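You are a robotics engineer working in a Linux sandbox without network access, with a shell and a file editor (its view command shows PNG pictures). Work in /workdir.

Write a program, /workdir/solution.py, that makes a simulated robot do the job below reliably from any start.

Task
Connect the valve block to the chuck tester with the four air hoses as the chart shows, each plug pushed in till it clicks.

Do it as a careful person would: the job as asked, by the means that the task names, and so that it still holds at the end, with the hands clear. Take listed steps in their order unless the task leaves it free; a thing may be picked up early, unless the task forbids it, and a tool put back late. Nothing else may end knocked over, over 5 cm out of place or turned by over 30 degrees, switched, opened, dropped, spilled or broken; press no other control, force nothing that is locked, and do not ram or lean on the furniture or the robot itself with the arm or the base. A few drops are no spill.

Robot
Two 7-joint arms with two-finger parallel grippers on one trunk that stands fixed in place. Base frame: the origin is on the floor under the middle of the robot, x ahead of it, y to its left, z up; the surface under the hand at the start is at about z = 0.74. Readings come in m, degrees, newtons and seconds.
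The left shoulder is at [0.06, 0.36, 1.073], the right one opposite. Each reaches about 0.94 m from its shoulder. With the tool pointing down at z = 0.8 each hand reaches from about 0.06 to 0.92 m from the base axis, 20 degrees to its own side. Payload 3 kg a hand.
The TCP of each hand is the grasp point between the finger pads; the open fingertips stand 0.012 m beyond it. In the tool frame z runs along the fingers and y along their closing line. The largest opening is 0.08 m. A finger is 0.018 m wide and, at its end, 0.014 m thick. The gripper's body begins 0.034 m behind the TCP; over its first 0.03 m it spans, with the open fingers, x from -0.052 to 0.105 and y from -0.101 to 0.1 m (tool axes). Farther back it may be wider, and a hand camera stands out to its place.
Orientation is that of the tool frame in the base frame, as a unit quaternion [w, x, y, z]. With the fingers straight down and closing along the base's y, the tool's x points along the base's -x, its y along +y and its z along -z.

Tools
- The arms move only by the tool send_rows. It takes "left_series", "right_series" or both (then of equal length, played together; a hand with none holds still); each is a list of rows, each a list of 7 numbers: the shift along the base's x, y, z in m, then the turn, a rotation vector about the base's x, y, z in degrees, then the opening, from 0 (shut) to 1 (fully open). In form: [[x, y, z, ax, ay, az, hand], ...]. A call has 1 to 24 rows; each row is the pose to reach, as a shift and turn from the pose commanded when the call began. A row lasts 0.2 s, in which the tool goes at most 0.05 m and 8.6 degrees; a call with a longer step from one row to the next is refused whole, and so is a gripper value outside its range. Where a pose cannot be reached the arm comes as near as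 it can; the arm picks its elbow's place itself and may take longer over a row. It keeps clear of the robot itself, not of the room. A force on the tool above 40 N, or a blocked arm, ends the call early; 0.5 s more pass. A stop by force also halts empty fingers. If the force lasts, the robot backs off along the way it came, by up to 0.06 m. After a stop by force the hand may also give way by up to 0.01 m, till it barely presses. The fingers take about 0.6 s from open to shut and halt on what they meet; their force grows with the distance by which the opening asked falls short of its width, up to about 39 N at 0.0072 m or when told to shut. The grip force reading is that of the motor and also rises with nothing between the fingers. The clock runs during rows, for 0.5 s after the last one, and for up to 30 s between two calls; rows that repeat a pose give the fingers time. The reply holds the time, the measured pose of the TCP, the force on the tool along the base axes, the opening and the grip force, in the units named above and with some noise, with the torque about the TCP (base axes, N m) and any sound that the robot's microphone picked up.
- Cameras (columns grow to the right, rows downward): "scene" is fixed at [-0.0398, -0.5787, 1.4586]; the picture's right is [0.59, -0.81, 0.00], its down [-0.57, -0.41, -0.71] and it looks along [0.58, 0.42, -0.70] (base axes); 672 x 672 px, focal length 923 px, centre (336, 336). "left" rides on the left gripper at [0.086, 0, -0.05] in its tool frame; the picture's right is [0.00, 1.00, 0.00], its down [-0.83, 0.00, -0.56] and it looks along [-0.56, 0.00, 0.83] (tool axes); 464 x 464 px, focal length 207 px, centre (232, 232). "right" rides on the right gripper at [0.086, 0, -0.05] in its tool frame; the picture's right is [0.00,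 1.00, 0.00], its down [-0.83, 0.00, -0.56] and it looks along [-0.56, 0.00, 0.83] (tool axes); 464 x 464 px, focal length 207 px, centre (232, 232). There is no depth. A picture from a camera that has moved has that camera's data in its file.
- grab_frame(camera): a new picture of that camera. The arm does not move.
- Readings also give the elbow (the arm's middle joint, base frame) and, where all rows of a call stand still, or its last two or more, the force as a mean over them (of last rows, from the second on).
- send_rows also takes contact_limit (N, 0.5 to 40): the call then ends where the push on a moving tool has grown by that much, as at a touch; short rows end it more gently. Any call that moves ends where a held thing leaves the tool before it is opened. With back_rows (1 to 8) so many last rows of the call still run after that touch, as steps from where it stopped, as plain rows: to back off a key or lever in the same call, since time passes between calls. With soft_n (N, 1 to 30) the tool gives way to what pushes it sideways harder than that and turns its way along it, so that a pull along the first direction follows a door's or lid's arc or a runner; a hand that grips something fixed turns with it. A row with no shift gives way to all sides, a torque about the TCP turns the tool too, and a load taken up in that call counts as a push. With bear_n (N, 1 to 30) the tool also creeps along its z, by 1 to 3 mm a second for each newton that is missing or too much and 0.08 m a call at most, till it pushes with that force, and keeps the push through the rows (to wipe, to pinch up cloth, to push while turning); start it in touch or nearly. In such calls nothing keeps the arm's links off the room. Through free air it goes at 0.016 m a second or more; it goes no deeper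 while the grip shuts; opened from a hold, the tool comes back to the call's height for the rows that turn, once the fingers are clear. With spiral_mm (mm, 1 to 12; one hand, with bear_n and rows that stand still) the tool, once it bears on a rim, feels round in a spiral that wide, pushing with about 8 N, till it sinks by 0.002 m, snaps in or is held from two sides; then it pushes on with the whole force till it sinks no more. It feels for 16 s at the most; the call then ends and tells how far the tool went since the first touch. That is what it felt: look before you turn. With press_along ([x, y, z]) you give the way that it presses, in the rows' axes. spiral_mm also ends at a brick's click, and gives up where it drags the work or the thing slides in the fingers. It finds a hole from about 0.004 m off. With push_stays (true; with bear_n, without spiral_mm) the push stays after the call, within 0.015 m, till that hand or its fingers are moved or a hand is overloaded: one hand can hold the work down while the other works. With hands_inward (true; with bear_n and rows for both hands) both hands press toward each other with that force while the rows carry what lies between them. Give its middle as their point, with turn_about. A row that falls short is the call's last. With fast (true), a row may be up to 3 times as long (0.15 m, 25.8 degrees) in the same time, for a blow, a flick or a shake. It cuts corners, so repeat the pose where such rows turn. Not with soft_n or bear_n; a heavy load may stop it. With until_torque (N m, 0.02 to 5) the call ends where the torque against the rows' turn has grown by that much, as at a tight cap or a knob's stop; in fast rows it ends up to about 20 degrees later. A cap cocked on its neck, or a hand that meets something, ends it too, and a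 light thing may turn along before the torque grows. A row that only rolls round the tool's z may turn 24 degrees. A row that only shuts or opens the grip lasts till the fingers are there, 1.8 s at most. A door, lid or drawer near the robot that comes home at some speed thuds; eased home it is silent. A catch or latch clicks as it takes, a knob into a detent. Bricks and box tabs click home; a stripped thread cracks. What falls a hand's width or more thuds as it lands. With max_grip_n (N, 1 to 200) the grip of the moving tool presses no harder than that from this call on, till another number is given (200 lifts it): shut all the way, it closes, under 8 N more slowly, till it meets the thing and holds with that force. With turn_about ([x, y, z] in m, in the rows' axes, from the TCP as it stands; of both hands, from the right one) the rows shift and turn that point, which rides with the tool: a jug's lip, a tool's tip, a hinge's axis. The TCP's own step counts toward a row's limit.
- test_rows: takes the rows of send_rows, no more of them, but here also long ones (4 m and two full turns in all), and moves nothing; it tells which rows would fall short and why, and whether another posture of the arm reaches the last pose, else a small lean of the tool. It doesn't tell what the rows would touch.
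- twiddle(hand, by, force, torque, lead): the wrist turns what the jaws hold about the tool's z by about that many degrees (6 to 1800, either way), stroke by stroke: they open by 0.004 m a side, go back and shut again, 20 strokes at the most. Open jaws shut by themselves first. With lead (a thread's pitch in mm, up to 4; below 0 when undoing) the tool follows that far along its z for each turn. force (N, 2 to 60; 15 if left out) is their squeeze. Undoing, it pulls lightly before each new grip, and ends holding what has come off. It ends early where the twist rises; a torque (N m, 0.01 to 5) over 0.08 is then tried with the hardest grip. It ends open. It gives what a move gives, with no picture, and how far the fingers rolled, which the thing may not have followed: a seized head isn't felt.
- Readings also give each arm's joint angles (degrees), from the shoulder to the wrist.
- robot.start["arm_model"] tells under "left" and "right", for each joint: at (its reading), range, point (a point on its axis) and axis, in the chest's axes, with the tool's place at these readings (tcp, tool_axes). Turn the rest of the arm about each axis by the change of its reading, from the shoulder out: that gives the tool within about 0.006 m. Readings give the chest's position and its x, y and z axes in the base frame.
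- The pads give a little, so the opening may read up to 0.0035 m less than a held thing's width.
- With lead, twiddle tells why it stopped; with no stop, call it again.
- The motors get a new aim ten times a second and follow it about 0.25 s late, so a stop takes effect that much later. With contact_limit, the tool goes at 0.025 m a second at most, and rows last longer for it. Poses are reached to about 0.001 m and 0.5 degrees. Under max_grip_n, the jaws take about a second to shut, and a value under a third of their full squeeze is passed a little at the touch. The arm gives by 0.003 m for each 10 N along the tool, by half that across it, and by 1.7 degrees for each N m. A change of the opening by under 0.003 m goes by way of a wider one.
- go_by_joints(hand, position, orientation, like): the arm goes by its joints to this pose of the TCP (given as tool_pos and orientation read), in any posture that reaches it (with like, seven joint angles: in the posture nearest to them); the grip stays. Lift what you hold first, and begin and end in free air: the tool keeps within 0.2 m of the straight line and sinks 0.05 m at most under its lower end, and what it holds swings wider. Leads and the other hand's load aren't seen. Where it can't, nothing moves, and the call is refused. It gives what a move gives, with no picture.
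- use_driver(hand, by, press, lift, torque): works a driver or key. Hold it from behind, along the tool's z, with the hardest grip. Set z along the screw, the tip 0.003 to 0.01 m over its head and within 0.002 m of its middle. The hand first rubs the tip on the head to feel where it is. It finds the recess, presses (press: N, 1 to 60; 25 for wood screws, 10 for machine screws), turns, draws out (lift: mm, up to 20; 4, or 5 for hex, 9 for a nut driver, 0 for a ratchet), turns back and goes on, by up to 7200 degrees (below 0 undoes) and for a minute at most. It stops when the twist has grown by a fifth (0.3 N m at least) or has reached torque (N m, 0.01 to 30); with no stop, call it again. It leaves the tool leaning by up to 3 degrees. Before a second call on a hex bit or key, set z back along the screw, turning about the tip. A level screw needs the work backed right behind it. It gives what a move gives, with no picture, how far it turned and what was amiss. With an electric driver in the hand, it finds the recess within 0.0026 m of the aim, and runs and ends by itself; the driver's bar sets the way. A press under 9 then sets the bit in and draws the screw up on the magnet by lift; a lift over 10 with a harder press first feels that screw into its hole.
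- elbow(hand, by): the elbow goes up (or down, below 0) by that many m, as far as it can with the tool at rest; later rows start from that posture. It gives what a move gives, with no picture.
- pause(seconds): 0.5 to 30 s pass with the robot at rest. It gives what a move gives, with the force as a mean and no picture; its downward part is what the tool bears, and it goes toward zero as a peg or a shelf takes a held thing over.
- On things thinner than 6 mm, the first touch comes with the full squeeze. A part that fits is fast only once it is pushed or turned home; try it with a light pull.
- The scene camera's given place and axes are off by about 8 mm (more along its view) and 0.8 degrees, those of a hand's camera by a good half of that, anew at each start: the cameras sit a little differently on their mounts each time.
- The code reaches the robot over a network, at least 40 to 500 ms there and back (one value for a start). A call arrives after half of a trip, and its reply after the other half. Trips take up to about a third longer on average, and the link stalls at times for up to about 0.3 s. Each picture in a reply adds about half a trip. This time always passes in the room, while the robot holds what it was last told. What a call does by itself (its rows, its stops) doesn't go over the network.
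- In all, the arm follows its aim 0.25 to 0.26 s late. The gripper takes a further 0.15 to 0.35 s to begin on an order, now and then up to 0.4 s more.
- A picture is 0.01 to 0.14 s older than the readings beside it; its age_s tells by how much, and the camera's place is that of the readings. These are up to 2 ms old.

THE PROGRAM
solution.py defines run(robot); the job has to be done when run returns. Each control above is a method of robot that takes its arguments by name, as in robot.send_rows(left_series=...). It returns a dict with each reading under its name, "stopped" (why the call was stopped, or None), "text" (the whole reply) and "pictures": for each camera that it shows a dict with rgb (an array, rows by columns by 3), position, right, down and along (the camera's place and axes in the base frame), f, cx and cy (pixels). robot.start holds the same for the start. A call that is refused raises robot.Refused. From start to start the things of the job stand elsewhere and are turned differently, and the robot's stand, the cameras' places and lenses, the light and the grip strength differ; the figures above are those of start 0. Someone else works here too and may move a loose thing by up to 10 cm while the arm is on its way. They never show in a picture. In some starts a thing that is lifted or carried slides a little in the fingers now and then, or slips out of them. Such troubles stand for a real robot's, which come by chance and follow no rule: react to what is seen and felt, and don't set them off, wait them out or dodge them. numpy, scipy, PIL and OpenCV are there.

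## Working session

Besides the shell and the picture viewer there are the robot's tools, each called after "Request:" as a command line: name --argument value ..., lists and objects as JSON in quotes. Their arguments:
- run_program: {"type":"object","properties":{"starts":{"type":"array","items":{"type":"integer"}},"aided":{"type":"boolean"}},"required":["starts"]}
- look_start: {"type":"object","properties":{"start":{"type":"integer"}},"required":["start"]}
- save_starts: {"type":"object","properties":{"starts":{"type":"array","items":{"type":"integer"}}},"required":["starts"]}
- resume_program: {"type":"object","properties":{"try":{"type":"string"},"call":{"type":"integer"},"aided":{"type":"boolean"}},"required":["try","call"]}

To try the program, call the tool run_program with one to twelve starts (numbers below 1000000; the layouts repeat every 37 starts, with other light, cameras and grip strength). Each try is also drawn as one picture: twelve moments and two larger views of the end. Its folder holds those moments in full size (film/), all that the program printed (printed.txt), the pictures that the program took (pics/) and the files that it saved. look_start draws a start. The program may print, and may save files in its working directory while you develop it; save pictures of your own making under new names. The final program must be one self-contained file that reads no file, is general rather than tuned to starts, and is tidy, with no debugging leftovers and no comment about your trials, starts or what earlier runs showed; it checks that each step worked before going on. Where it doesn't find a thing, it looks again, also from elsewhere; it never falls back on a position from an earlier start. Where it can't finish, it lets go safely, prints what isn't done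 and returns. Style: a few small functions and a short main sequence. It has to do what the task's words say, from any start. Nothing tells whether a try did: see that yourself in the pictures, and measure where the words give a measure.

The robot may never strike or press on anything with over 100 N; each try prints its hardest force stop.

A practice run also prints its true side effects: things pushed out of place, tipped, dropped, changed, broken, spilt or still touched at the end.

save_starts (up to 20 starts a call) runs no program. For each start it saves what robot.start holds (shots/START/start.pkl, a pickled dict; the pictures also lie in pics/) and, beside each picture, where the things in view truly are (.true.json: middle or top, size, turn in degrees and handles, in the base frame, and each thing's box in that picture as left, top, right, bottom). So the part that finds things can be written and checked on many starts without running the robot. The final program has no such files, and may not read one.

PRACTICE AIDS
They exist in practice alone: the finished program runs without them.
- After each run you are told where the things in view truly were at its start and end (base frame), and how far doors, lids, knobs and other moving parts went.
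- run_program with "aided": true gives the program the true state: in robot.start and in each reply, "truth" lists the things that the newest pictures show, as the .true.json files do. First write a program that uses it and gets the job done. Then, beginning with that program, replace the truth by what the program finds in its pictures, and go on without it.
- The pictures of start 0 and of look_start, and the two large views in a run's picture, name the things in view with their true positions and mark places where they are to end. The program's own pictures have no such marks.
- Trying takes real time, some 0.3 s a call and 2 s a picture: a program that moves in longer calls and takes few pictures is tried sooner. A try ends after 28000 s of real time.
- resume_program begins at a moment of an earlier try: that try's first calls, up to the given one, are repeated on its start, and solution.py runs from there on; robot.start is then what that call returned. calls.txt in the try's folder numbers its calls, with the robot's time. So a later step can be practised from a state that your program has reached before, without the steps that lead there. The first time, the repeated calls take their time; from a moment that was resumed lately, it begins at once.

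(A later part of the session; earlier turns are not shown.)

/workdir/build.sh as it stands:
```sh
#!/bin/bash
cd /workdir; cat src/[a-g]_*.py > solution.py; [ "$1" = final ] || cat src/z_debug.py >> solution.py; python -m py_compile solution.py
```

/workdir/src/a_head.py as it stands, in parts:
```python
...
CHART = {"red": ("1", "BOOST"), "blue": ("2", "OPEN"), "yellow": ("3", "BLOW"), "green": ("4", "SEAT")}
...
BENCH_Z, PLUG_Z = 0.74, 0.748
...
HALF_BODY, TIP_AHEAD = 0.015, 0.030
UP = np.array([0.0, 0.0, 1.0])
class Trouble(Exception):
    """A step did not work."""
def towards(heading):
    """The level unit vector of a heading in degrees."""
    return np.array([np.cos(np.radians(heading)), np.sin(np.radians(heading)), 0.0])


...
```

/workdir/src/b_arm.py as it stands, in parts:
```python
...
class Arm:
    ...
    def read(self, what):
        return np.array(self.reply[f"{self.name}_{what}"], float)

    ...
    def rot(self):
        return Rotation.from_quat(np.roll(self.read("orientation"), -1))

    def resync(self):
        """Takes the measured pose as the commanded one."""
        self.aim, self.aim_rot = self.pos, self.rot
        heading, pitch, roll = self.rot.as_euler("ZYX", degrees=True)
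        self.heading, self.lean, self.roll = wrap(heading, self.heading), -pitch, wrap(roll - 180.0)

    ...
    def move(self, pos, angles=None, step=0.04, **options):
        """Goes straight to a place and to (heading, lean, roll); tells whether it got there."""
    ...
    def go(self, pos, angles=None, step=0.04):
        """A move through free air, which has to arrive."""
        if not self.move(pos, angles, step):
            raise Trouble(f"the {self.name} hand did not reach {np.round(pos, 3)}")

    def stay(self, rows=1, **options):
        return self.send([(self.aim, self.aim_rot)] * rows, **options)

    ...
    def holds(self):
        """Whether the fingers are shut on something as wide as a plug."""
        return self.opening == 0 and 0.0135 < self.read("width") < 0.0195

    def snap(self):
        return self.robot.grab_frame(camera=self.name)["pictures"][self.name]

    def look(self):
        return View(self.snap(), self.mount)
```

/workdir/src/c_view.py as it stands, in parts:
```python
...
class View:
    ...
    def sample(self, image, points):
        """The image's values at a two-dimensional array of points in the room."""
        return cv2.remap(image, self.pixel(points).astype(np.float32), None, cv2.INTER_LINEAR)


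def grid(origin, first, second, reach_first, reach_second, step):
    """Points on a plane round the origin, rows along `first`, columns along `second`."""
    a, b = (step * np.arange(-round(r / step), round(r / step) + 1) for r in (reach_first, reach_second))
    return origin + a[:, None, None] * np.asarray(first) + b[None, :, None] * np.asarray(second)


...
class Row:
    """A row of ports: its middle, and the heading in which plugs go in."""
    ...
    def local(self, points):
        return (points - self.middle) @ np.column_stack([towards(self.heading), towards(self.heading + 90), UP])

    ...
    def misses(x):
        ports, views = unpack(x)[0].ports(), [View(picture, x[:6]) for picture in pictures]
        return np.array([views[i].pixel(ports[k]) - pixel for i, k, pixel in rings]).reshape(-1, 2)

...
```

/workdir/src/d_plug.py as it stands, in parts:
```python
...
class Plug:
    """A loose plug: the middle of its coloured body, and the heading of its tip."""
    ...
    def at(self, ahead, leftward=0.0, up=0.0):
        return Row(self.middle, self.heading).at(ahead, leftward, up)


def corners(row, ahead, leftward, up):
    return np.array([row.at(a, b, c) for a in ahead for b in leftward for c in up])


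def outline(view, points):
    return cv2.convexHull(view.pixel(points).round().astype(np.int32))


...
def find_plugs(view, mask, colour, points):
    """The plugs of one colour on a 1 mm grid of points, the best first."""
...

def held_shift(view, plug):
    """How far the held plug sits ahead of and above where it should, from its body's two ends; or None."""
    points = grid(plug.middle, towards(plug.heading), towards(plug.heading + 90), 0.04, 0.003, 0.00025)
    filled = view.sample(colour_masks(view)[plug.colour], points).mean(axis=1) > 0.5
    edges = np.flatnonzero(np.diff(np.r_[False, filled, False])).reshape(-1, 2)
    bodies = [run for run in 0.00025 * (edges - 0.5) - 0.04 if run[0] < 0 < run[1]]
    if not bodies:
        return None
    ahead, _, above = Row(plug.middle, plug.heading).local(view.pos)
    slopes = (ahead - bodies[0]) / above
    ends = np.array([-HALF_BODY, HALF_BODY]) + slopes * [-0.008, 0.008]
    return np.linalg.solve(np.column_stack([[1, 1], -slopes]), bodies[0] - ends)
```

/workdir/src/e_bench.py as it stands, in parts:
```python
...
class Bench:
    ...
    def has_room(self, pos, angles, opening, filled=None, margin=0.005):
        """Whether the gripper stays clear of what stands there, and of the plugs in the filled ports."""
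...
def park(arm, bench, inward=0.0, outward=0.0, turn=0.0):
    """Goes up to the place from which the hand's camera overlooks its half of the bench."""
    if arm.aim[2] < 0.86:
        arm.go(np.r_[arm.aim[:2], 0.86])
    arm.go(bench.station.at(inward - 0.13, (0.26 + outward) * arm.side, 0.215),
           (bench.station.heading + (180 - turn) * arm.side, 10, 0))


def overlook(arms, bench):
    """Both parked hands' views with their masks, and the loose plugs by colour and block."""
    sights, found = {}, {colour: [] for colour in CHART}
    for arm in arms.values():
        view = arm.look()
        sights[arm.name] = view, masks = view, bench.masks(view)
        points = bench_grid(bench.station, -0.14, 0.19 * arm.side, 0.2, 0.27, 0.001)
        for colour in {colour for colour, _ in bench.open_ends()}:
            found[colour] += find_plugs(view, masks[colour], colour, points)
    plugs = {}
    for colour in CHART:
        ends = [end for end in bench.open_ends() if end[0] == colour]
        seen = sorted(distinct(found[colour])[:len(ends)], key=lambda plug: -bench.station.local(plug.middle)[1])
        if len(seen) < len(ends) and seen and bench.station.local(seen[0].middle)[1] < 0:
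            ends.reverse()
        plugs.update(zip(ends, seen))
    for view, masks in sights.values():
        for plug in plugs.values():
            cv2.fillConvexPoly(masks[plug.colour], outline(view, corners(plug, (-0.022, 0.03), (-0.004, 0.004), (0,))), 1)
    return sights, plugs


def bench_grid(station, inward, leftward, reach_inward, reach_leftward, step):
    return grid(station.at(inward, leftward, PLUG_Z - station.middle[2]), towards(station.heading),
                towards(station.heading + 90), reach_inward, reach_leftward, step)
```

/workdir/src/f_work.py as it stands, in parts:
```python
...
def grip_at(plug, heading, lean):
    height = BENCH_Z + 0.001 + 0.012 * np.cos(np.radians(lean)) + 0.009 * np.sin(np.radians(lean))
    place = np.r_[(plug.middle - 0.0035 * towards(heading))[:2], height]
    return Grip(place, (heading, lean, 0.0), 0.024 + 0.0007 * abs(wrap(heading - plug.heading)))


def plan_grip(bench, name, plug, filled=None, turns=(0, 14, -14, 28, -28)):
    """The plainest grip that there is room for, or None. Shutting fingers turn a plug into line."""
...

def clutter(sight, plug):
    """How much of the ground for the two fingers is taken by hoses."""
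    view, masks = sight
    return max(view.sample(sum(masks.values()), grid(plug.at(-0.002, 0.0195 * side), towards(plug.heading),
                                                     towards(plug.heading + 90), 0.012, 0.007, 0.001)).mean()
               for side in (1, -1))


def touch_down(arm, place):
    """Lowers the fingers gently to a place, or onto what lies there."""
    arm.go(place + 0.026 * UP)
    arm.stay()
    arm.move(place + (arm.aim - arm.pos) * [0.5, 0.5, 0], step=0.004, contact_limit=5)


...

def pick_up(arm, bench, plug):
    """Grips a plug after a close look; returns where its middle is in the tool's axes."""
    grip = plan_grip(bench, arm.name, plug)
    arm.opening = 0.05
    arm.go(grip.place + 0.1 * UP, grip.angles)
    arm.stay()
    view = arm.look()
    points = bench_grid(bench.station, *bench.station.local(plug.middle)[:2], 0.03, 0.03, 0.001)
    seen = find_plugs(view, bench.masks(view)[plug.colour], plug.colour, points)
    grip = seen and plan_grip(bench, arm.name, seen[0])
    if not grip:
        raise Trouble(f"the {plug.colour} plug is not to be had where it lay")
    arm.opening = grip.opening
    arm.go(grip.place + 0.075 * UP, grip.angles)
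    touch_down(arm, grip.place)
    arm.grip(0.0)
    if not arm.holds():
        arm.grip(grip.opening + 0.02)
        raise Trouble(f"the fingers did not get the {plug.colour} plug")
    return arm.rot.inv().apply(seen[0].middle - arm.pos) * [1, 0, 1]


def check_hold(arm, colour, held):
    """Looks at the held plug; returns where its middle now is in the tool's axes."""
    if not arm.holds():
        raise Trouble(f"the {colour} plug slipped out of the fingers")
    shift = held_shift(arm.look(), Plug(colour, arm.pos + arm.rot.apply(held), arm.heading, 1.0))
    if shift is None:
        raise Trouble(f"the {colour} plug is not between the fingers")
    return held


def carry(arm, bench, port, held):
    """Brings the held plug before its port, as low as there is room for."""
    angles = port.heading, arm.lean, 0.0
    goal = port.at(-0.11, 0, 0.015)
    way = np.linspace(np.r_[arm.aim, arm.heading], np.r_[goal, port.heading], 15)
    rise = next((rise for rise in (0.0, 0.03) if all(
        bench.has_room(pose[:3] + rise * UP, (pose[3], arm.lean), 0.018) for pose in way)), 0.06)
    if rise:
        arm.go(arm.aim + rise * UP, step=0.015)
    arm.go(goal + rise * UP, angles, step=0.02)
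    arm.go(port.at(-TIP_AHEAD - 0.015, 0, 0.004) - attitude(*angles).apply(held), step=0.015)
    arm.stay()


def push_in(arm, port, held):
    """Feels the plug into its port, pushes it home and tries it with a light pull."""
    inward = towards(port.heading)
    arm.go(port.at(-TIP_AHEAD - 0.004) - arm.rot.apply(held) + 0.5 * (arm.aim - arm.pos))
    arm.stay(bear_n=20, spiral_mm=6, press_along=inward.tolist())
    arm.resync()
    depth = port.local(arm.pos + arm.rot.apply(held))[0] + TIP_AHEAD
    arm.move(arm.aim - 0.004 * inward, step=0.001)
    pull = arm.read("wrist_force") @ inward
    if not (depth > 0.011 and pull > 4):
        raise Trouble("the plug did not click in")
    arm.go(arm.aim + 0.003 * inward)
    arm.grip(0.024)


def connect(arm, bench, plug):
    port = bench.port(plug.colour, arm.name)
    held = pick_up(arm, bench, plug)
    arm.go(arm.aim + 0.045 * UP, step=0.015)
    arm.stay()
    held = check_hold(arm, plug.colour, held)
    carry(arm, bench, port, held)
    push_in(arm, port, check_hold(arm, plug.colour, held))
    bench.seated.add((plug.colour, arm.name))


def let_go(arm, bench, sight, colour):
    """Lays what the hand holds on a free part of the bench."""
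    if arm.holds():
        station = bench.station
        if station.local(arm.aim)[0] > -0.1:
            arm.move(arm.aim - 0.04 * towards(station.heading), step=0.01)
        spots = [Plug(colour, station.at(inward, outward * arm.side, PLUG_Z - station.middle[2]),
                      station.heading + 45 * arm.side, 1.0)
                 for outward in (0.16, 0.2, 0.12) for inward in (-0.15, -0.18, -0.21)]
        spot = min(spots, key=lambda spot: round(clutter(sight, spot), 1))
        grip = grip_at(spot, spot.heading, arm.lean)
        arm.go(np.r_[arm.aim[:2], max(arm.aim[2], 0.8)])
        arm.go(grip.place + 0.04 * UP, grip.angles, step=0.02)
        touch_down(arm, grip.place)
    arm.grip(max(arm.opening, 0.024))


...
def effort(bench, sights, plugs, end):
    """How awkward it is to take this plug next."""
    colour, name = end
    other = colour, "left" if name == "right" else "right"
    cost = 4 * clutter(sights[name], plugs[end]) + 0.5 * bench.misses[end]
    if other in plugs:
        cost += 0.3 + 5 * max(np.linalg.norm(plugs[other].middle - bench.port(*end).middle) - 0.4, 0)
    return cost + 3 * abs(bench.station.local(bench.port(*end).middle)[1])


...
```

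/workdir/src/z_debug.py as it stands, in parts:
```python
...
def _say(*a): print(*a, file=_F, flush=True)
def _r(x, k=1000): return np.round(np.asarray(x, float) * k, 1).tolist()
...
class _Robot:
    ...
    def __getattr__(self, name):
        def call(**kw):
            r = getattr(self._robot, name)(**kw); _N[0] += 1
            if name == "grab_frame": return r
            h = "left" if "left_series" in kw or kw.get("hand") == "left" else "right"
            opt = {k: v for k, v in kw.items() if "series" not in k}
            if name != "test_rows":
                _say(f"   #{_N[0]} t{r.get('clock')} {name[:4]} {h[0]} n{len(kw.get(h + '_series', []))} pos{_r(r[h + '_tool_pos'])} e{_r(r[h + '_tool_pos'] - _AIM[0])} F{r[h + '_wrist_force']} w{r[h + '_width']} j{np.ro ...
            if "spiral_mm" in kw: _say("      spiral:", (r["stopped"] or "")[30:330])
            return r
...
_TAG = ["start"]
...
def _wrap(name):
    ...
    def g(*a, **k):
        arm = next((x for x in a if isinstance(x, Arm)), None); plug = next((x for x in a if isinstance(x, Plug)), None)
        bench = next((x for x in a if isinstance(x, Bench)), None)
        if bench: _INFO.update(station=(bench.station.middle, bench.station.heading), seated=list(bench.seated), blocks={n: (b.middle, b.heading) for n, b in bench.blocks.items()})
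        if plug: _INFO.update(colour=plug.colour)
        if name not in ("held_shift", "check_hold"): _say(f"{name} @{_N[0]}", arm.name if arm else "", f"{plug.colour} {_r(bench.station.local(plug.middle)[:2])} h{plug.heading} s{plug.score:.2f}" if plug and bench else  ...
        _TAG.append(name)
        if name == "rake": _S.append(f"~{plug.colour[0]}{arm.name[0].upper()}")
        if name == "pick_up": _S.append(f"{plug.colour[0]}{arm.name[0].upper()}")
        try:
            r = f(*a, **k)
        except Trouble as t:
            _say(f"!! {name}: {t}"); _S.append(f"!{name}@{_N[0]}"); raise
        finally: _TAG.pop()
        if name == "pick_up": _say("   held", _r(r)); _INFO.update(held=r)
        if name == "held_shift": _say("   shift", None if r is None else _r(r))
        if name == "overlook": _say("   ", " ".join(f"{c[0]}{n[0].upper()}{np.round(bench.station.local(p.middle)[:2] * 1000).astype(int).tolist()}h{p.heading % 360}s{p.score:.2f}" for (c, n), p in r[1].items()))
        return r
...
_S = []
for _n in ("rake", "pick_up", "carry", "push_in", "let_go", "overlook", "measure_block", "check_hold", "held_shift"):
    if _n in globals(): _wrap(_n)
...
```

View /workdir/v/a.png

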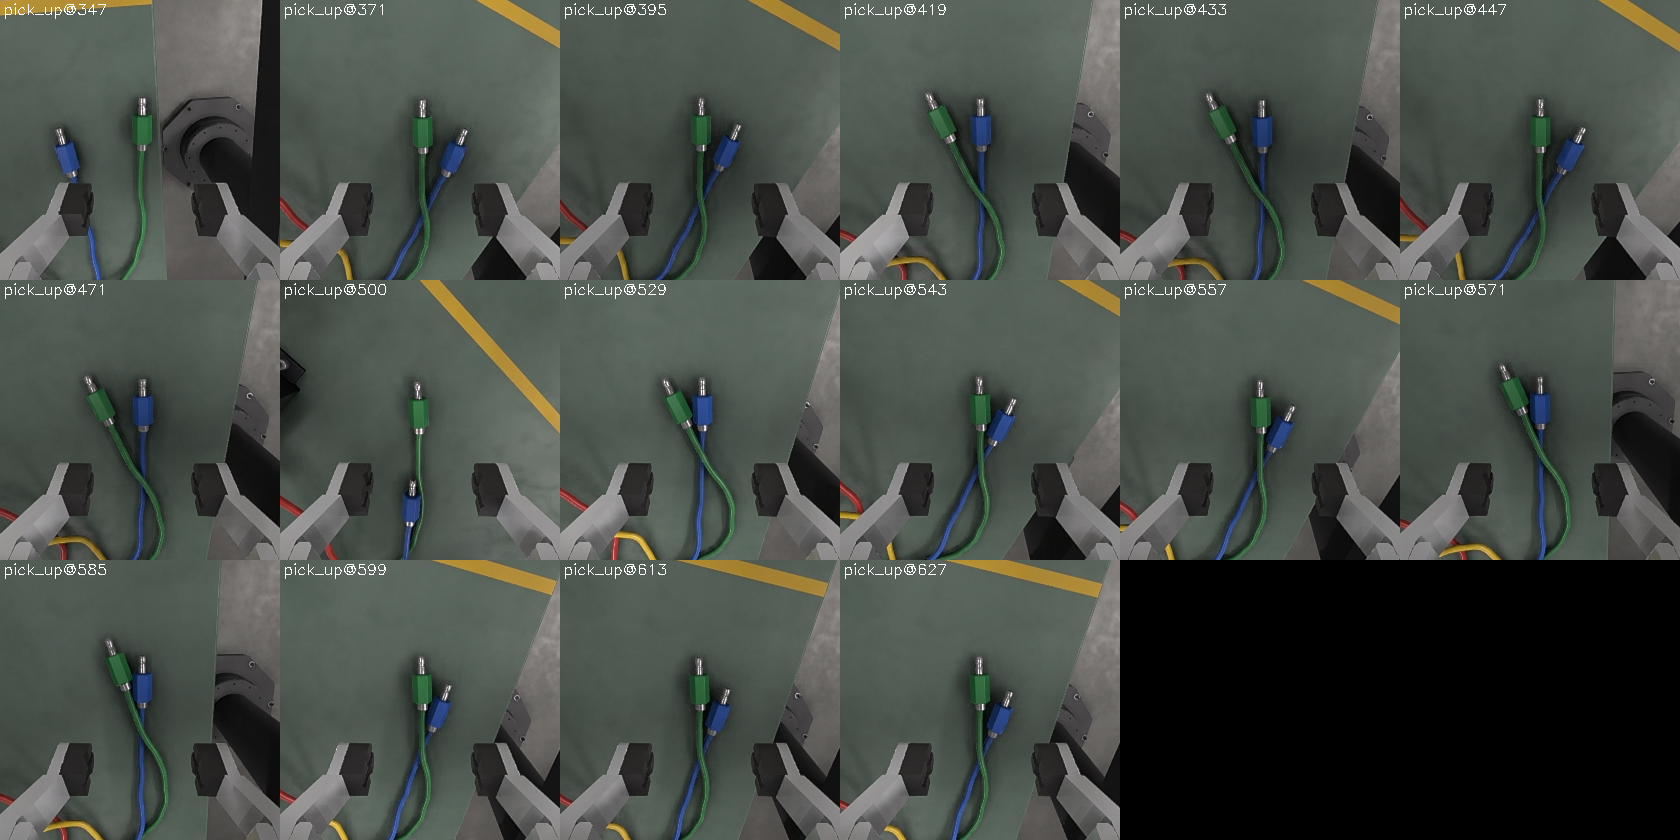

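```bash
cd /workdir; python - <<'E'
import re
def sub(f,a,b):
    s=open(f).read(); assert a in s,(f,a); open(f,'w').write(s.replace(a,b))
sub('src/b_arm.py','''    def stay(self, rows=1''','''    def ease(self):
        """Takes the posture of the start again at the present pose, if the joints have strayed from it."""
        easy = self.robot.start[f"{self.name}_joint angles"]
        if np.any(abs(self.read("joint angles") - easy) > 45):
            self.reply = self.robot.go_by_joints(hand=self.name, position=self.aim.tolist(), like=list(easy),
                                                 orientation=np.roll(self.aim_rot.as_quat(), 1).tolist())
            self.resync()

    def stay(self, rows=1''')
sub('src/e_bench.py','''    if arm.aim[2] < 0.86:
        arm.go(np.r_[arm.aim[:2], 0.86])
    arm.go(bench.station.at(inward - 0.13, (0.26 + outward) * arm.side, 0.215),
           (bench.station.heading + (180 - turn) * arm.side, 10, 0))
''','''    if arm.aim[2] < 0.86:
        arm.move(np.r_[arm.aim[:2], 0.86])
    for _ in range(3):
        arrived = arm.move(bench.station.at(inward - 0.13, (0.26 + outward) * arm.side, 0.215),
                           (bench.station.heading + (180 - turn) * arm.side, 10, 0))
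        if arm.aim[2] > 0.93:
            arm.ease()
        if arrived:
            return
    raise Trouble(f"the {arm.name} hand did not get clear")
''')
s=open('src/d_plug.py').read(); open('src/d_plug.py','w').write(s[:s.index('def held_shift')])
s=open('src/f_work.py').read()
a=s.index('def clutter'); b=s.index('def touch_down')
s=s[:a]+'''def clutter(sight, grip, shift=0.0):
    """How much of the ground under either finger is taken by hoses."""
    view, masks = sight
    ground = Row(np.r_[(grip.place + shift)[:2], PLUG_Z], grip.angles[0])
    return max(view.sample(sum(masks.values()), grid(ground.at(0.002, (grip.opening / 2 + 0.0075) * side),
                                                     towards(ground.heading), towards(ground.heading + 90),
                                                     0.012, 0.007, 0.001)).mean() for side in (1, -1))


def plan_landing(bench, sight, plug, grip):
    """The cost of the freest place along the plug's line to set the fingers down, and the shift to it."""
    shifts = [ahead * towards(plug.heading) for ahead in np.linspace(-0.06, 0.06, 25)]
    return min(((clutter(sight, grip, shift) + 2 * np.linalg.norm(shift), shift) for shift in shifts
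                if bench.has_room(grip.place + shift, grip.angles, grip.opening, margin=0.004)),
               key=lambda choice: choice[0])


'''+s[b:]
a=s.index('def pick_up'); b=s.index('def carry')
s=s[:a]+'''def pick_up(arm, bench, plug):
    """Grips a plug after a close look; returns where its middle is in the tool's axes."""
    grip = plan_grip(bench, arm.name, plug)
    arm.opening = 0.08
    arm.go(grip.place + 0.1 * UP, grip.angles)
    arm.stay()
    view = arm.look()
    masks = bench.masks(view)
    points = bench_grid(bench.station, *bench.station.local(plug.middle)[:2], 0.1, 0.1, 0.001)
    near = [other for colour in CHART for other in find_plugs(view, masks[colour], colour, points)]
    plug = next((other for other in near if other.colour == plug.colour
                 and np.linalg.norm(other.middle - plug.middle) < 0.04), None)
    grip = plug and plan_grip(bench, arm.name, plug)
    if not grip:
        raise Trouble("the plug is not to be had where it lay")
    shift = plan_landing(bench, with_tips(view, masks, near), plug, grip)[1]
    arm.opening = grip.opening
    arm.go(grip.place + shift + 0.075 * UP, grip.angles)
    touch_down(arm, grip.place + shift)
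    if np.linalg.norm(shift) > 0.001:
        arm.move(arm.aim - shift, step=0.005, contact_limit=10)
    arm.grip(0.0)
    if not arm.holds():
        arm.grip(grip.opening + 0.01)
        raise Trouble("the fingers did not get the plug")
    return arm.rot.inv().apply(plug.middle - arm.pos) * [1, 0, 1]


def check_hold(arm):
    if not arm.holds():
        raise Trouble("the plug slipped out of the fingers")


'''+s[b:]
a=s.index('def push_in'); b=s.index('def let_go')
s=s[:a]+'''def push_in(arm, port, held):
    """Feels the plug into its port, pushes it home and tries it with a light pull."""
    inward = towards(port.heading)
    arm.go(port.at(-TIP_AHEAD - 0.004) - arm.rot.apply(held) + 0.5 * (arm.aim - arm.pos))
    arm.stay(bear_n=20, spiral_mm=6, press_along=inward.tolist())
    arm.resync()
    home = "snap" in str(arm.reply.get("heard")) or port.local(arm.pos + arm.rot.apply(held))[0] > 0.011 - TIP_AHEAD
    arm.move(arm.aim - 0.004 * inward, step=0.001)
    if not (home and arm.read("wrist_force") @ inward > 4):
        raise Trouble("the plug did not click in")
    arm.move(arm.aim + 0.003 * inward)
    arm.grip(0.024)


def connect(arm, bench, plug):
    port = bench.port(plug.colour, arm.name)
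    held = pick_up(arm, bench, plug)
    arm.go(arm.aim + 0.045 * UP, step=0.015)
    check_hold(arm)
    carry(arm, bench, port, held)
    check_hold(arm)
    push_in(arm, port, held)
    bench.seated.add((plug.colour, arm.name))


'''+s[b:]
s=s.replace('''        spots = [Plug(colour, station.at(inward, outward * arm.side, PLUG_Z - station.middle[2]),
                      station.heading + 45 * arm.side, 1.0)
                 for outward in (0.16, 0.2, 0.12) for inward in (-0.15, -0.18, -0.21)]
        spot = min(spots, key=lambda spot: round(clutter(sight, spot), 1))
        grip = grip_at(spot, spot.heading, arm.lean)
''','''        heading = station.heading + 45 * arm.side
        spots = [Plug(colour, station.at(inward, outward * arm.side), heading, 1.0)
                 for inward in (-0.13, -0.16, -0.19) for outward in (0.18, 0.22, 0.14)]
        grip = min((grip_at(spot, heading, arm.lean) for spot in spots), key=lambda grip: round(clutter(sight, grip), 1))
''')
s=s.replace('''    cost = 4 * clutter(sights[name], plugs[end]) + 0.5 * bench.misses[end]
''','''    grip = plan_grip(bench, name, plugs[end])
    cost = 4 * plan_landing(bench, sights[name], plugs[end], grip)[0] + 0.5 * bench.misses[end]
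    cost -= 10 * max(-0.24 - bench.station.local(plugs[end].middle)[0], 0)
''')
open('src/f_work.py','w').write(s)
sub('src/e_bench.py','''    for view, masks in sights.values():
        for plug in plugs.values():
            cv2.fillConvexPoly(masks[plug.colour], outline(view, corners(plug, (-0.022, 0.03), (-0.004, 0.004), (0,))), 1)
    return sights, plugs
''','''    return {name: with_tips(*sight, plugs.values()) for name, sight in sights.items()}, plugs
''')
open('src/d_plug.py','a').write('''def with_tips(view, masks, plugs):
    """The view and its masks, with the steel ends of the plugs drawn in."""
    for plug in plugs:
        cv2.fillConvexPoly(masks[plug.colour], outline(view, corners(plug, (-0.022, 0.03), (-0.004, 0.004), (0,))), 1)
    return view, masks


''')
sub('src/z_debug.py','''        if name not in ("held_shift", "check_hold"): _say''','''        if name == "check_hold": _TAG.append(name); arm.snap(); _TAG.pop()
        if name not in ("plan_landing", "check_hold"): _say''')
sub('src/z_debug.py','''        if name == "held_shift": _say("   shift", None if r is None else _r(r))
''','''        if name == "plan_landing" and _TAG[-1] == "pick_up":
            d = r[1] @ towards(plug.heading) * 1000; _say("   landing", round(r[0], 2), round(d))
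            if abs(d) > 1: _S[-1] += f"{d:+.0f}"
''')
sub('src/z_debug.py','"held_shift"):','"plan_landing"):')
sub('src/z_debug.py','''            if "spiral_mm" in kw''','''            if name == "go_by_joints": _S.append("J")
            if "spiral_mm" in kw''')
E
./build.sh
```

```text
(no output)
```

Request:
run_program --starts '[0,1,2,3,4,5]'

```text
start 0: the program ran to its end; ended at 437 s after 255 calls; force stops 0; side effects: none; picture: runs/014_start0/film.png
truly, at the start (base frame, m): red air hose middle [0.536, -0.126, 0.744]; red hose plug middle [0.54, 0.12, 0.748], turned -168.0 degrees; red hose plug middle [0.532, -0.371, 0.748], turned -164.0 degrees; blue air hose middle [0.313, -0.094, 0.744]; blue hose plug middle [0.326, -0.339, 0.748], turned -167.0 degrees; yellow air hose middle [0.478, -0.021, 0.744]; yellow hose plug middle [0.508, 0.222, 0.748], turned -168.0 degrees; yellow hose plug middle [0.447, -0.265, 0.748], turned -169.0 degrees; green air hose middle [0.421, -0.14, 0.744]; green hose plug middle [0.401, 0.105, 0.748], turned -163.0 degrees; green hose plug middle [0.441, -0.384, 0.748], turned -162.0 degrees; hose chart middle [0.792, -0.141, 0.873], turned -96.0 degrees; brass height sleeve middle [0.49, -0.56, 0.794], turned -90.0 degrees
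truly, at the end (base frame, m): red air hose middle [0.456, -0.042, 0.763]; red hose plug middle [0.56, 0.11, 0.785], turned -113.0 degrees; red hose plug middle [0.56, -0.19, 0.785], turned 84.0 degrees; blue air hose middle [0.453, -0.081, 0.774]; blue hose plug middle [0.56, 0.07, 0.785], turned -85.0 degrees; blue hose plug middle [0.56, -0.23, 0.785], turned -14.0 degrees; yellow air hose middle [0.432, -0.045, 0.762]; yellow hose plug middle [0.56, 0.03, 0.785], turned 31.0 degrees; yellow hose plug middle [0.556, -0.11, 0.785], turned -94.0 degrees; green air hose middle [0.435, -0.087, 0.766]; green hose plug middle [0.56, -0.01, 0.785], turned 112.0 degrees; green hose plug middle [0.56, -0.15, 0.785], turned 116.0 degrees; brass height sleeve middle [0.49, -0.56, 0.794], turned -90.0 degrees; round anvil middle [0.37, -0.56, 0.757], turned -90.0 degrees; anvil holder middle [0.37, -0.56, 0.747], turned -90.0 degrees; hose chart middle [0.792, -0.141, 0.873], turned -96.0 degrees
Not plugged in: []
~rR ~rL J yL yR+5 gR gL rR J rL bL bR

start 1: the program ran to its end; ended at 512 s after 290 calls; force stops 0; side effects: none; picture: runs/014_start1/film.png
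truly, at the start (base frame, m): red air hose middle [0.542, 0.041, 0.744]; red hose plug middle [0.52, 0.286, 0.748], turned -162.0 degrees; red hose plug middle [0.564, -0.203, 0.748], turned -158.0 degrees; blue air hose middle [0.326, -0.037, 0.744]; blue hose plug middle [0.297, 0.207, 0.748], turned -160.0 degrees; blue hose plug middle [0.355, -0.28, 0.748], turned -163.0 degrees; yellow air hose middle [0.485, 0.017, 0.744]; yellow hose plug middle [0.451, 0.26, 0.748], turned -153.0 degrees; yellow hose plug middle [0.518, -0.227, 0.748], turned -154.0 degrees; green air hose middle [0.378, 0.094, 0.744]; green hose plug middle [0.354, 0.339, 0.748], turned -162.0 degrees; green hose plug middle [0.401, -0.15, 0.748], turned -162.0 degrees; hose chart middle [0.812, 0.025, 0.873], turned -86.0 degrees
truly, at the end (base frame, m): red air hose middle [0.456, 0.058, 0.761]; red hose plug middle [0.56, 0.21, 0.785], turned -34.0 degrees; red hose plug middle [0.56, -0.09, 0.785], turned 120.0 degrees; blue air hose middle [0.453, 0.019, 0.773]; blue hose plug middle [0.56, 0.17, 0.785], turned -82.0 degrees; blue hose plug middle [0.56, -0.13, 0.785], turned 2.0 degrees; yellow air hose middle [0.434, 0.054, 0.764]; yellow hose plug middle [0.56, 0.13, 0.785], turned -61.0 degrees; yellow hose plug middle [0.56, -0.01, 0.785], turned -168.0 degrees; green air hose middle [0.435, 0.016, 0.762]; green hose plug middle [0.56, 0.09, 0.785], turned -88.0 degrees; green hose plug middle [0.56, -0.05, 0.785], turned -90.0 degrees; brass height sleeve middle [0.49, -0.46, 0.794], turned -90.0 degrees; round anvil middle [0.37, -0.46, 0.757], turned -90.0 degrees; anvil holder middle [0.37, -0.46, 0.747], turned -90.0 degrees
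Not plugged in: []
~rL J ~rR J ~rL J gL gR yR ~rR yL rL rR bL J bR

start 2: the program ran to its end; ended at 339 s after 200 calls; force stops 0; side effects: none; picture: runs/014_start2/film.png
truly, at the start (base frame, m): red air hose middle [0.472, -0.095, 0.745]; red hose plug middle [0.415, 0.144, 0.748], turned -174.0 degrees; red hose plug middle [0.537, -0.331, 0.748], turned -2.0 degrees; blue air hose middle [0.317, -0.096, 0.744]; blue hose plug middle [0.304, 0.15, 0.748], turned -164.0 degrees; blue hose plug middle [0.33, -0.341, 0.748], turned -167.0 degrees; yellow air hose middle [0.491, -0.115, 0.744]; yellow hose plug middle [0.52, 0.127, 0.748], turned -169.0 degrees; yellow hose plug middle [0.455, -0.356, 0.748], turned 176.0 degrees; green air hose middle [0.343, -0.013, 0.744]; green hose plug middle [0.345, 0.233, 0.748], turned -169.0 degrees; green hose plug middle [0.34, -0.258, 0.748], turned -168.0 degrees; hose chart middle [0.794, -0.123, 0.873], turned -88.0 degrees; brass height sleeve middle [0.49, -0.56, 0.794], turned -90.0 degrees; anvil holder middle [0.37, -0.56, 0.747], turned -90.0 degrees
truly, at the end (base frame, m): red air hose middle [0.389, -0.092, 0.746]; red hose plug middle [0.418, 0.15, 0.748], turned -18.0 degrees; red hose plug middle [0.405, -0.336, 0.748], turned -179.0 degrees; blue air hose middle [0.453, -0.081, 0.773]; blue hose plug middle [0.56, 0.07, 0.785], turned 106.0 degrees; blue hose plug middle [0.56, -0.23, 0.785], turned -160.0 degrees; yellow air hose middle [0.437, -0.057, 0.762]; yellow hose plug middle [0.56, 0.03, 0.785], turned -67.0 degrees; yellow hose plug middle [0.56, -0.11, 0.785], turned -7.0 degrees; green air hose middle [0.374, -0.104, 0.755]; green hose plug middle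 [0.56, -0.01, 0.785], turned 43.0 degrees; green hose plug middle [0.338, -0.309, 0.748], turned -165.0 degrees; hose chart middle [0.794, -0.123, 0.873], turned -88.0 degrees
y: _run(_Robot(robot))
         ~~~~^^^^^^^^^^^^^^^
  File "solution.py", line 694, in run
    work(arms, bench, sights, plugs)
    ~~~~^^^^^^^^^^^^^^^^^^^^^^^^^^^^
  File "solution.py", line 682, in work
    park(arm, bench)
    ~~~~^^^^^^^^^^^^
  File "solution.py", line 447, in park
    raise Trouble(f"the {arm.name} hand did not get clear")
<run_path>.Trouble: the right hand did not get clear

~yL ~rR ~yL ~yL gL yL bL yR+5 bR

start 3: the program ran to its end; ended at 450 s after 298 calls; force stops 0; side effects: none; picture: runs/014_start3/film.png
truly, at the start (base frame, m): red air hose middle [0.426, -0.01, 0.744]; red hose plug middle [0.415, 0.236, 0.748], turned -167.0 degrees; red hose plug middle [0.436, -0.255, 0.748], turned -168.0 degrees; blue air hose middle [0.352, -0.136, 0.744]; blue hose plug middle [0.336, 0.109, 0.748], turned 170.0 degrees; blue hose plug middle [0.372, -0.381, 0.748], turned 176.0 degrees; yellow air hose middle [0.553, -0.12, 0.744]; yellow hose plug middle [0.52, 0.123, 0.748], turned -153.0 degrees; yellow hose plug middle [0.586, -0.364, 0.748], turned -154.0 degrees; green air hose middle [0.382, -0.049, 0.744]; green hose plug middle [0.372, 0.196, 0.748], turned -173.0 degrees; green hose plug middle [0.426, -0.288, 0.748], turned -162.0 degrees; brass height sleeve middle [0.49, -0.56, 0.794], turned -90.0 degrees; hose chart middle [0.803, -0.06, 0.873], turned -91.0 degrees
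truly, at the end (base frame, m): red air hose middle [0.456, -0.042, 0.762]; red hose plug middle [0.56, 0.11, 0.785], turned 71.0 degrees; red hose plug middle [0.56, -0.19, 0.785], turned -71.0 degrees; blue air hose middle [0.453, -0.083, 0.77]; blue hose plug middle [0.56, 0.07, 0.785], turned -112.0 degrees; blue hose plug middle [0.56, -0.23, 0.785], turned 163.0 degrees; yellow air hose middle [0.435, -0.045, 0.763]; yellow hose plug middle [0.56, 0.03, 0.785], turned -90.0 degrees; yellow hose plug middle [0.56, -0.11, 0.785], turned 172.0 degrees; green air hose middle [0.433, -0.084, 0.769]; green hose plug middle [0.56, -0.01, 0.785], turned 94.0 degrees; green hose plug middle [0.56, -0.15, 0.785], turned -148.0 degrees; brass height sleeve middle [0.49, -0.56, 0.794], turned -90.0 degrees; round anvil middle [0.37, -0.56, 0.757], turned -90.0 degrees; anvil holder middle [0.37, -0.56, 0.747], turned -90.0 degrees
Trying again: the plug slipped out of the fingers.
Not plugged in: []
~yL ~yR ~yL J ~yR ~yL J gL !check_hold@101 yR-15 yL gR+15 gL rL rR bR bL

start 4: the program ran to its end; ended at 551 s after 300 calls; force stops 1, the hardest at 40 N; side effects: none; picture: runs/014_start4/film.png
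truly, at the start (base frame, m): red air hose middle [0.573, -0.091, 0.745]; red hose plug middle [0.545, 0.153, 0.754], turned 20.0 degrees; red hose plug middle [0.598, -0.335, 0.748], turned -177.0 degrees; blue air hose middle [0.4, -0.124, 0.744]; blue hose plug middle [0.396, 0.122, 0.748], turned -165.0 degrees; blue hose plug middle [0.404, -0.369, 0.748], turned -158.0 degrees; yellow air hose middle [0.544, 0.051, 0.744]; yellow hose plug middle [0.535, 0.296, 0.748], turned -159.0 degrees; yellow hose plug middle [0.552, -0.194, 0.748], turned -155.0 degrees; green air hose middle [0.414, 0.028, 0.744]; green hose plug middle [0.392, 0.273, 0.748], turned -169.0 degrees; green hose plug middle [0.434, -0.216, 0.748], turned -160.0 degrees; hose chart middle [0.851, -0.025, 0.873], turned -91.0 degrees; brass height sleeve middle [0.54, -0.51, 0.794], turned -90.0 degrees
truly, at the end (base frame, m): red air hose middle [0.505, 0.014, 0.772]; red hose plug middle [0.61, 0.16, 0.785], turned 91.0 degrees; red hose plug middle [0.61, -0.14, 0.785], turned 89.0 degrees; blue air hose middle [0.503, -0.032, 0.774]; blue hose plug middle [0.61, 0.12, 0.785], turned 27.0 degrees; blue hose plug middle [0.61, -0.18, 0.785], turned -25.0 degrees; yellow air hose middle [0.484, 0.002, 0.764]; yellow hose plug middle [0.609, 0.08, 0.784], turned -85.0 degrees; yellow hose plug middle [0.61, -0.06, 0.785], turned -100.0 degrees; green air hose middle [0.485, -0.032, 0.761]; green hose plug middle [0.61, 0.04, 0.785], turned -79.0 degrees; green hose plug middle [0.61, -0.1, 0.785], turned -121.0 degrees; brass height sleeve middle [0.54, -0.51, 0.794], turned -90.0 degrees; round anvil middle [0.42, -0.51, 0.757], turned -90.0 degrees; anvil holder middle [0.42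, -0.51, 0.747], turned -90.0 degrees
Not plugged in: []
~rL ~yR ~rL ~yR ~rL ~yR gL gR yR-5 yL rL ~rR rR bR-20 bL

start 5: the program ran to its end; ended at 433 s after 274 calls; force stops 0; side effects: none; picture: runs/014_start5/film.png
truly, at the start (base frame, m): red air hose middle [0.517, -0.207, 0.745]; red hose plug middle [0.603, 0.016, 0.748], turned -128.0 degrees; red hose plug middle [0.512, -0.448, 0.748], turned 161.0 degrees; blue air hose middle [0.384, -0.15, 0.745]; blue hose plug middle [0.419, 0.091, 0.748], turned -110.0 degrees; blue hose plug middle [0.383, -0.396, 0.748], turned 86.0 degrees; yellow air hose middle [0.577, -0.186, 0.744]; yellow hose plug middle [0.522, 0.053, 0.748], turned -138.0 degrees; yellow hose plug middle [0.632, -0.425, 0.748], turned -144.0 degrees; green air hose middle [0.396, -0.082, 0.744]; green hose plug middle [0.359, 0.16, 0.748], turned -169.0 degrees; green hose plug middle [0.432, -0.325, 0.748], turned -170.0 degrees; brass height sleeve middle [0.54, -0.61, 0.794], turned -90.0 degrees; round anvil middle [0.42, -0.61, 0.757], turned -90.0 degrees; anvil holder middle [0.42, -0.61, 0.747], turned -90.0 degrees
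truly, at the end (base frame, m): red air hose middle [0.503, -0.088, 0.775]; red hose plug middle [0.61, 0.06, 0.785], turned -119.0 degrees; red hose plug middle [0.61, -0.239, 0.785], turned 169.0 degrees; blue air hose middle [0.504, -0.132, 0.766]; blue hose plug middle [0.61, 0.02, 0.785], turned -64.0 degrees; blue hose plug middle [0.61, -0.28, 0.785], turned 108.0 degrees; yellow air hose middle [0.483, -0.096, 0.768]; yellow hose plug middle [0.61, -0.02, 0.785], turned 31.0 degrees; yellow hose plug middle [0.61, -0.16, 0.785], turned -162.0 degrees; green air hose middle [0.485, -0.135, 0.761]; green hose plug middle [0.61, -0.06, 0.785], turned -68.0 degrees; green hose plug middle [0.61, -0.2, 0.785], turned 120.0 degrees; brass height sleeve middle [0.54, -0.61, 0.794], turned -90.0 degrees; round anvil middle [0.42, -0.61, 0.757], turned -90.0 degrees; anvil holder middle [0.42, -0.61, 0.747], turned -90.0 degrees; hose chart middle [0.798, -0.192, 0.873], turned -90.0 degrees
Not plugged in: []
~yL ~rL ~yR J gL gR-20 bR bL yL+5 ~rL yR rR rL
```

```bash
cd /workdir; grep -h "spiral_mm" -A2 runs/014_start0/log.txt | grep '#' | sed "s/ j\[[^]]*\]//; s/ send//; s/'//g; s/, /,/g; s/{bear[^}]*}//" | cut -c1-130; grep -n -A16 'pick_up.*right yellow' runs/014_start0/log.txt | head -5; grep -A26 'pick_up.*right yellow' runs/014_start0/log.txt | sed "s/ send//; s/'//g; s/, /,/g; s/{bear[^}]*}//" | cut -c1-230; echo; grep '^   #' runs/014_start2/log.txt | tail -14 | sed "s/ send//; s/'//g; s/, /,/g" | cut -c1-220
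```

```text
   #79 t137.9 l n1 pos[550.5,30.2,793.3] e[19.7,0.5,1.1] F[-3.4,0.7,-0.7] w0.0172  snap stopped in row 1 (left hand): it sank and 
   #80 t139.4 l n4 pos[550.5,30.2,793.1] e[4.0,0.0,-0.2] F[9.5,-1.3,0.1] w0.0172   
   #104 t182.5 r n1 pos[550.1,-110.1,791.3] e[17.3,-1.4,-1.4] F[1.0,0.8,-1.5] w0.017   stopped in row 1 (right hand): it sank and 
   #105 t184.0 r n4 pos[549.8,-110.1,791.3] e[3.7,0.0,0.0] F[9.0,3.5,-3.7] w0.017   
   #128 t224.3 r n1 pos[552.5,-149.8,792.3] e[19.5,0.1,-1.4] F[-1.6,-0.4,0.3] w0.0172  snap stopped in row 1 (right hand): it sank
   #129 t225.9 r n4 pos[552.5,-149.8,792.3] e[4.0,0.0,0.0] F[7.2,1.0,-0.2] w0.0172   
   #152 t264.2 l n1 pos[552.1,-10.1,792.8] e[19.7,-0.4,0.8] F[-0.2,-0.4,-1.9] w0.0172  snap stopped in row 1 (left hand): it sank 
   #153 t265.7 l n4 pos[552.1,-10.0,792.7] e[4.0,0.1,-0.1] F[9.2,-2.8,-2.1] w0.0172   
   #176 t304.8 r n1 pos[551.0,-189.6,792.1] e[18.6,0.4,-1.0] F[-2.6,-0.5,0.3] w0.0171  snap stopped in row 1 (right hand): it sank
   #177 t306.4 r n4 pos[550.9,-189.7,792.0] e[3.9,-0.1,-0.1] F[9.2,1.8,-0.6] w0.0171   
   #201 t346.0 l n1 pos[552.0,110.3,791.9] e[20.4,-1.2,0.0] F[-1.0,-0.7,-0.6] w0.0172  snap stopped in row 1 (left hand): it sank 
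   #202 t347.7 l n4 pos[552.0,110.3,791.8] e[4.0,0.0,-0.1] F[9.1,-1.9,-2.0] w0.0172   
   #225 t385.7 l n1 pos[551.9,69.9,792.2] e[20.0,-1.1,0.4] F[0.0,-0.1,-0.5] w0.0173  snap stopped in row 1 (left hand): it sank an
   #226 t387.2 l n4 pos[551.9,69.8,792.1] e[4.0,-0.1,-0.1] F[6.9,-0.5,-0.7] w0.0173   
   #249 t424.4 r n1 pos[550.3,-230.1,792.3] e[20.1,-0.8,-1.3] F[-0.8,-0.4,0.4] w0.0173  snap stopped in row 1 (right hand): it san
   #250 t425.9 r n4 pos[550.0,-230.2,792.3] e[3.7,-0.1,0.0] F[9.0,1.8,-1.7] w0.0173   
83:pick_up @87 right yellow [-166.6, -290.1] h282 s0.93
84-   #88 t157.7 send r n15 pos[402.7, -345.2, 854.9] e[0.5, 0.9, -0.5] F[-0.6, 0.5, -0.4] w0.0799 j[-15, -6, 20, 164, -45, 26, -56]   
85-   #89 t158.6 send r n1 pos[402.8, -345.3, 854.8] e[0.6, 0.8, -0.6] F[1.1, 0.4, -0.1] w0.0799 j[-15, -6, 20, 164, -45, 26, -56]   
86-   landing 0.05 5
87-   #91 t161.9 send r n1 pos[401.8, -347.1, 830.0] e[-0.7, 1.4, -0.4] F[-0.7, -0.2, 0.5] w0.0234 j[-18, 1, 20, 162, -57, 24, -46]   
pick_up @87 right yellow [-166.6,-290.1] h282 s0.93
   #88 t157.7 r n15 pos[402.7,-345.2,854.9] e[0.5,0.9,-0.5] F[-0.6,0.5,-0.4] w0.0799 j[-15,-6,20,164,-45,26,-56]   
   #89 t158.6 r n1 pos[402.8,-345.3,854.8] e[0.6,0.8,-0.6] F[1.1,0.4,-0.1] w0.0799 j[-15,-6,20,164,-45,26,-56]   
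   landing 0.05 5
   #91 t161.9 r n1 pos[401.8,-347.1,830.0] e[-0.7,1.4,-0.4] F[-0.7,-0.2,0.5] w0.0234 j[-18,1,20,162,-57,24,-46]   
   #92 t163.0 r n2 pos[403.0,-345.6,781.7] e[0.5,2.9,0.3] F[-0.5,-0.5,0.1] w0.0234 j[-17,13,17,157,-76,24,-29]   
   #93 t163.9 r n1 pos[403.0,-345.6,781.9] e[0.5,2.9,0.5] F[0.4,1.0,0.2] w0.0234 j[-17,13,17,157,-76,24,-30]   
   #94 t166.1 r n7 pos[402.8,-347.8,754.9] e[0.6,2.2,-0.5] F[0.4,0.1,0.0] w0.0234 j[-18,19,17,154,-85,25,-22] {contact_limit: 5}  
   #95 t167.5 r n2 pos[401.5,-345.4,754.7] e[0.4,-0.3,-0.7] F[1.1,-0.1,0.2] w0.0234 j[-18,19,17,154,-85,25,-22] {contact_limit: 10}  stopped in row 2 (right hand): the force on the tool changed by as muc
   #96 t169.3 r n3 pos[401.9,-345.4,754.7] e[0.4,0.0,0.0] F[-0.2,0.8,3.7] w0.017 j[-18,19,17,154,-85,25,-21]   
   held [-0.7,0.0,6.9]
   #97 t170.8 r n4 pos[400.5,-346.8,799.7] e[-1.0,-1.4,-0.0] F[1.1,-0.5,-0.8] w0.017 j[-20,8,20,159,-70,24,-35]   
carry @98 right 
   #99 t174.5 r n13 pos[460.2,-109.6,802.6] e[1.0,-0.0,2.3] F[-0.6,0.3,-0.9] w0.017 j[-4,23,30,140,-90,18,-72]   
   #100 t176.2 r n5 pos[523.9,-111.1,794.2] e[1.4,-1.6,-1.8] F[0.3,0.1,0.2] w0.017 j[-7,30,29,131,-85,20,-82]   
   #101 t177.2 r n1 pos[523.8,-111.0,794.6] e[1.3,-1.5,-1.4] F[-0.5,-0.8,-0.2] w0.017 j[-7,30,29,131,-85,20,-82]   
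push_in @102 right 
   #103 t178.5 r n1 pos[533.9,-110.4,792.7] e[1.1,-1.7,-0.0] F[-0.5,1.1,-0.3] w0.017 j[-7,32,29,130,-84,20,-83]   
   #104 t182.5 r n1 pos[550.1,-110.1,791.3] e[17.3,-1.4,-1.4] F[1.0,0.8,-1.5] w0.017 j[-7,33,29,127,-82,21,-87]   stopped in row 1 (right hand): it sank and bears again,or is held fro
      spiral:  it sank and bears again,or is held from two sides; the commanded pose is now the measured one
   #105 t184.0 r n4 pos[549.8,-110.1,791.3] e[3.7,0.0,0.0] F[9.0,3.5,-3.7] w0.017 j[-7,33,29,127,-82,20,-87]   
   #106 t184.9 r n1 pos[549.6,-110.1,791.3] e[0.5,0.0,0.0] F[2.6,0.6,-1.2] w0.017 j[-7,33,29,127,-82,20,-87]   
   #107 t186.7 r n3 pos[548.3,-110.0,791.4] e[-0.8,0.1,0.1] F[0.6,-0.4,-0.2] w0.0238 j[-7,33,29,128,-83,20,-86]   
   #108 t187.8 r n2 pos[549.7,-111.4,862.3] e[0.6,-1.3,2.3] F[0.7,-0.3,-0.3] w0.0238 j[-13,22,37,133,-65,21,-101]   
   #109 t191.2 r n13 pos[493.1,-215.1,930.7] e[-1.2,-0.4,0.7] F[0.8,-0.1,-0.5] w0.0238 j[-15,0,37,141,-19,46,-54]   
   #110 t194.5 r n13 pos[439.7,-318.9,999.2] e[0.1,0.4,-0.8] F[0.4,0.2,-0.5] w0.0238 j[-25,-20,30,147,12,62,-4]   
overlook @110  

   #185 t315.2 r n3 pos[287.4,-258.6,755.1] e[0.5,0.7,-0.3] F[-0.2,0.3,1.2] w0.0171 j[43,13,-19,167,-51,16,-8]   
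   #186 t316.8 r n4 pos[288.5,-260.0,800.3] e[1.6,-0.7,-0.1] F[-0.5,-0.5,-1.4] w0.0171 j[42,0,-16,171,-42,26,-18]   
   #188 t320.8 r n14 pos[459.9,-231.8,798.8] e[0.2,-1.8,-1.1] F[-0.1,0.0,0.0] w0.0171 j[27,20,-17,140,-124,-2,-43]   
   #189 t322.6 r n5 pos[521.1,-230.1,796.6] e[0.2,-0.1,0.5] F[0.6,0.1,-0.4] w0.0171 j[37,29,-30,129,-116,-11,-50]   
   #190 t323.6 r n1 pos[521.0,-230.2,796.7] e[0.1,-0.2,0.6] F[-0.4,0.6,-0.1] w0.0171 j[37,29,-30,129,-116,-11,-50]   
   #192 t325.0 r n1 pos[531.9,-230.0,791.3] e[0.1,-0.0,-0.4] F[0.2,-0.4,-0.5] w0.0171 j[37,31,-31,127,-115,-12,-50]   
   #193 t329.2 r n1 pos[551.3,-229.8,792.0] e[19.5,0.2,0.3] F[0.0,0.3,0.5] w0.0171 j[42,36,-37,122,-115,-18,-47] {bear_n: 20,spiral_mm: 6,press_along: [0.999999968352617,-0.0002515845090414179,0.0]} snap stopped in row 1
   #194 t331.0 r n5 pos[551.2,-229.7,791.9] e[3.9,0.1,-0.1] F[8.8,-0.1,-0.5] w0.0171 j[41,36,-36,122,-114,-17,-48]   
   #195 t331.9 r n1 pos[551.2,-229.7,791.9] e[0.9,0.1,-0.1] F[1.7,-2.5,1.9] w0.0171 j[42,36,-37,122,-115,-17,-47]   
   #196 t333.7 r n3 pos[550.5,-229.2,790.8] e[0.2,0.6,-1.2] F[0.0,-0.5,-0.1] w0.0241 j[42,36,-36,122,-114,-17,-48]   
   #197 t334.9 r n2 pos[550.3,-229.0,858.5] e[-0.0,0.8,-1.5] F[0.4,0.3,-0.7] w0.0241 j[57,35,-54,120,-123,-28,-36]   
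   #198 t337.0 r n13 pos[528.3,-247.6,888.6] e[33.3,27.5,-41.3] F[0.4,-0.5,0.5] w0.0241 j[59,32,-48,114,-163,-33,40]   
   #199 t338.0 r n21 pos[526.1,-248.5,890.4] e[86.4,71.9,-109.4] F[-0.1,-0.3,-0.8] w0.0241 j[59,32,-48,114,-163,-33,41]   
   #200 t339.0 r n21 pos[524.8,-249.6,892.1] e[85.1,70.8,-107.7] F[-0.8,0.4,-0.7] w0.0241 j[60,32,-49,114,-162,-33,42]   
```

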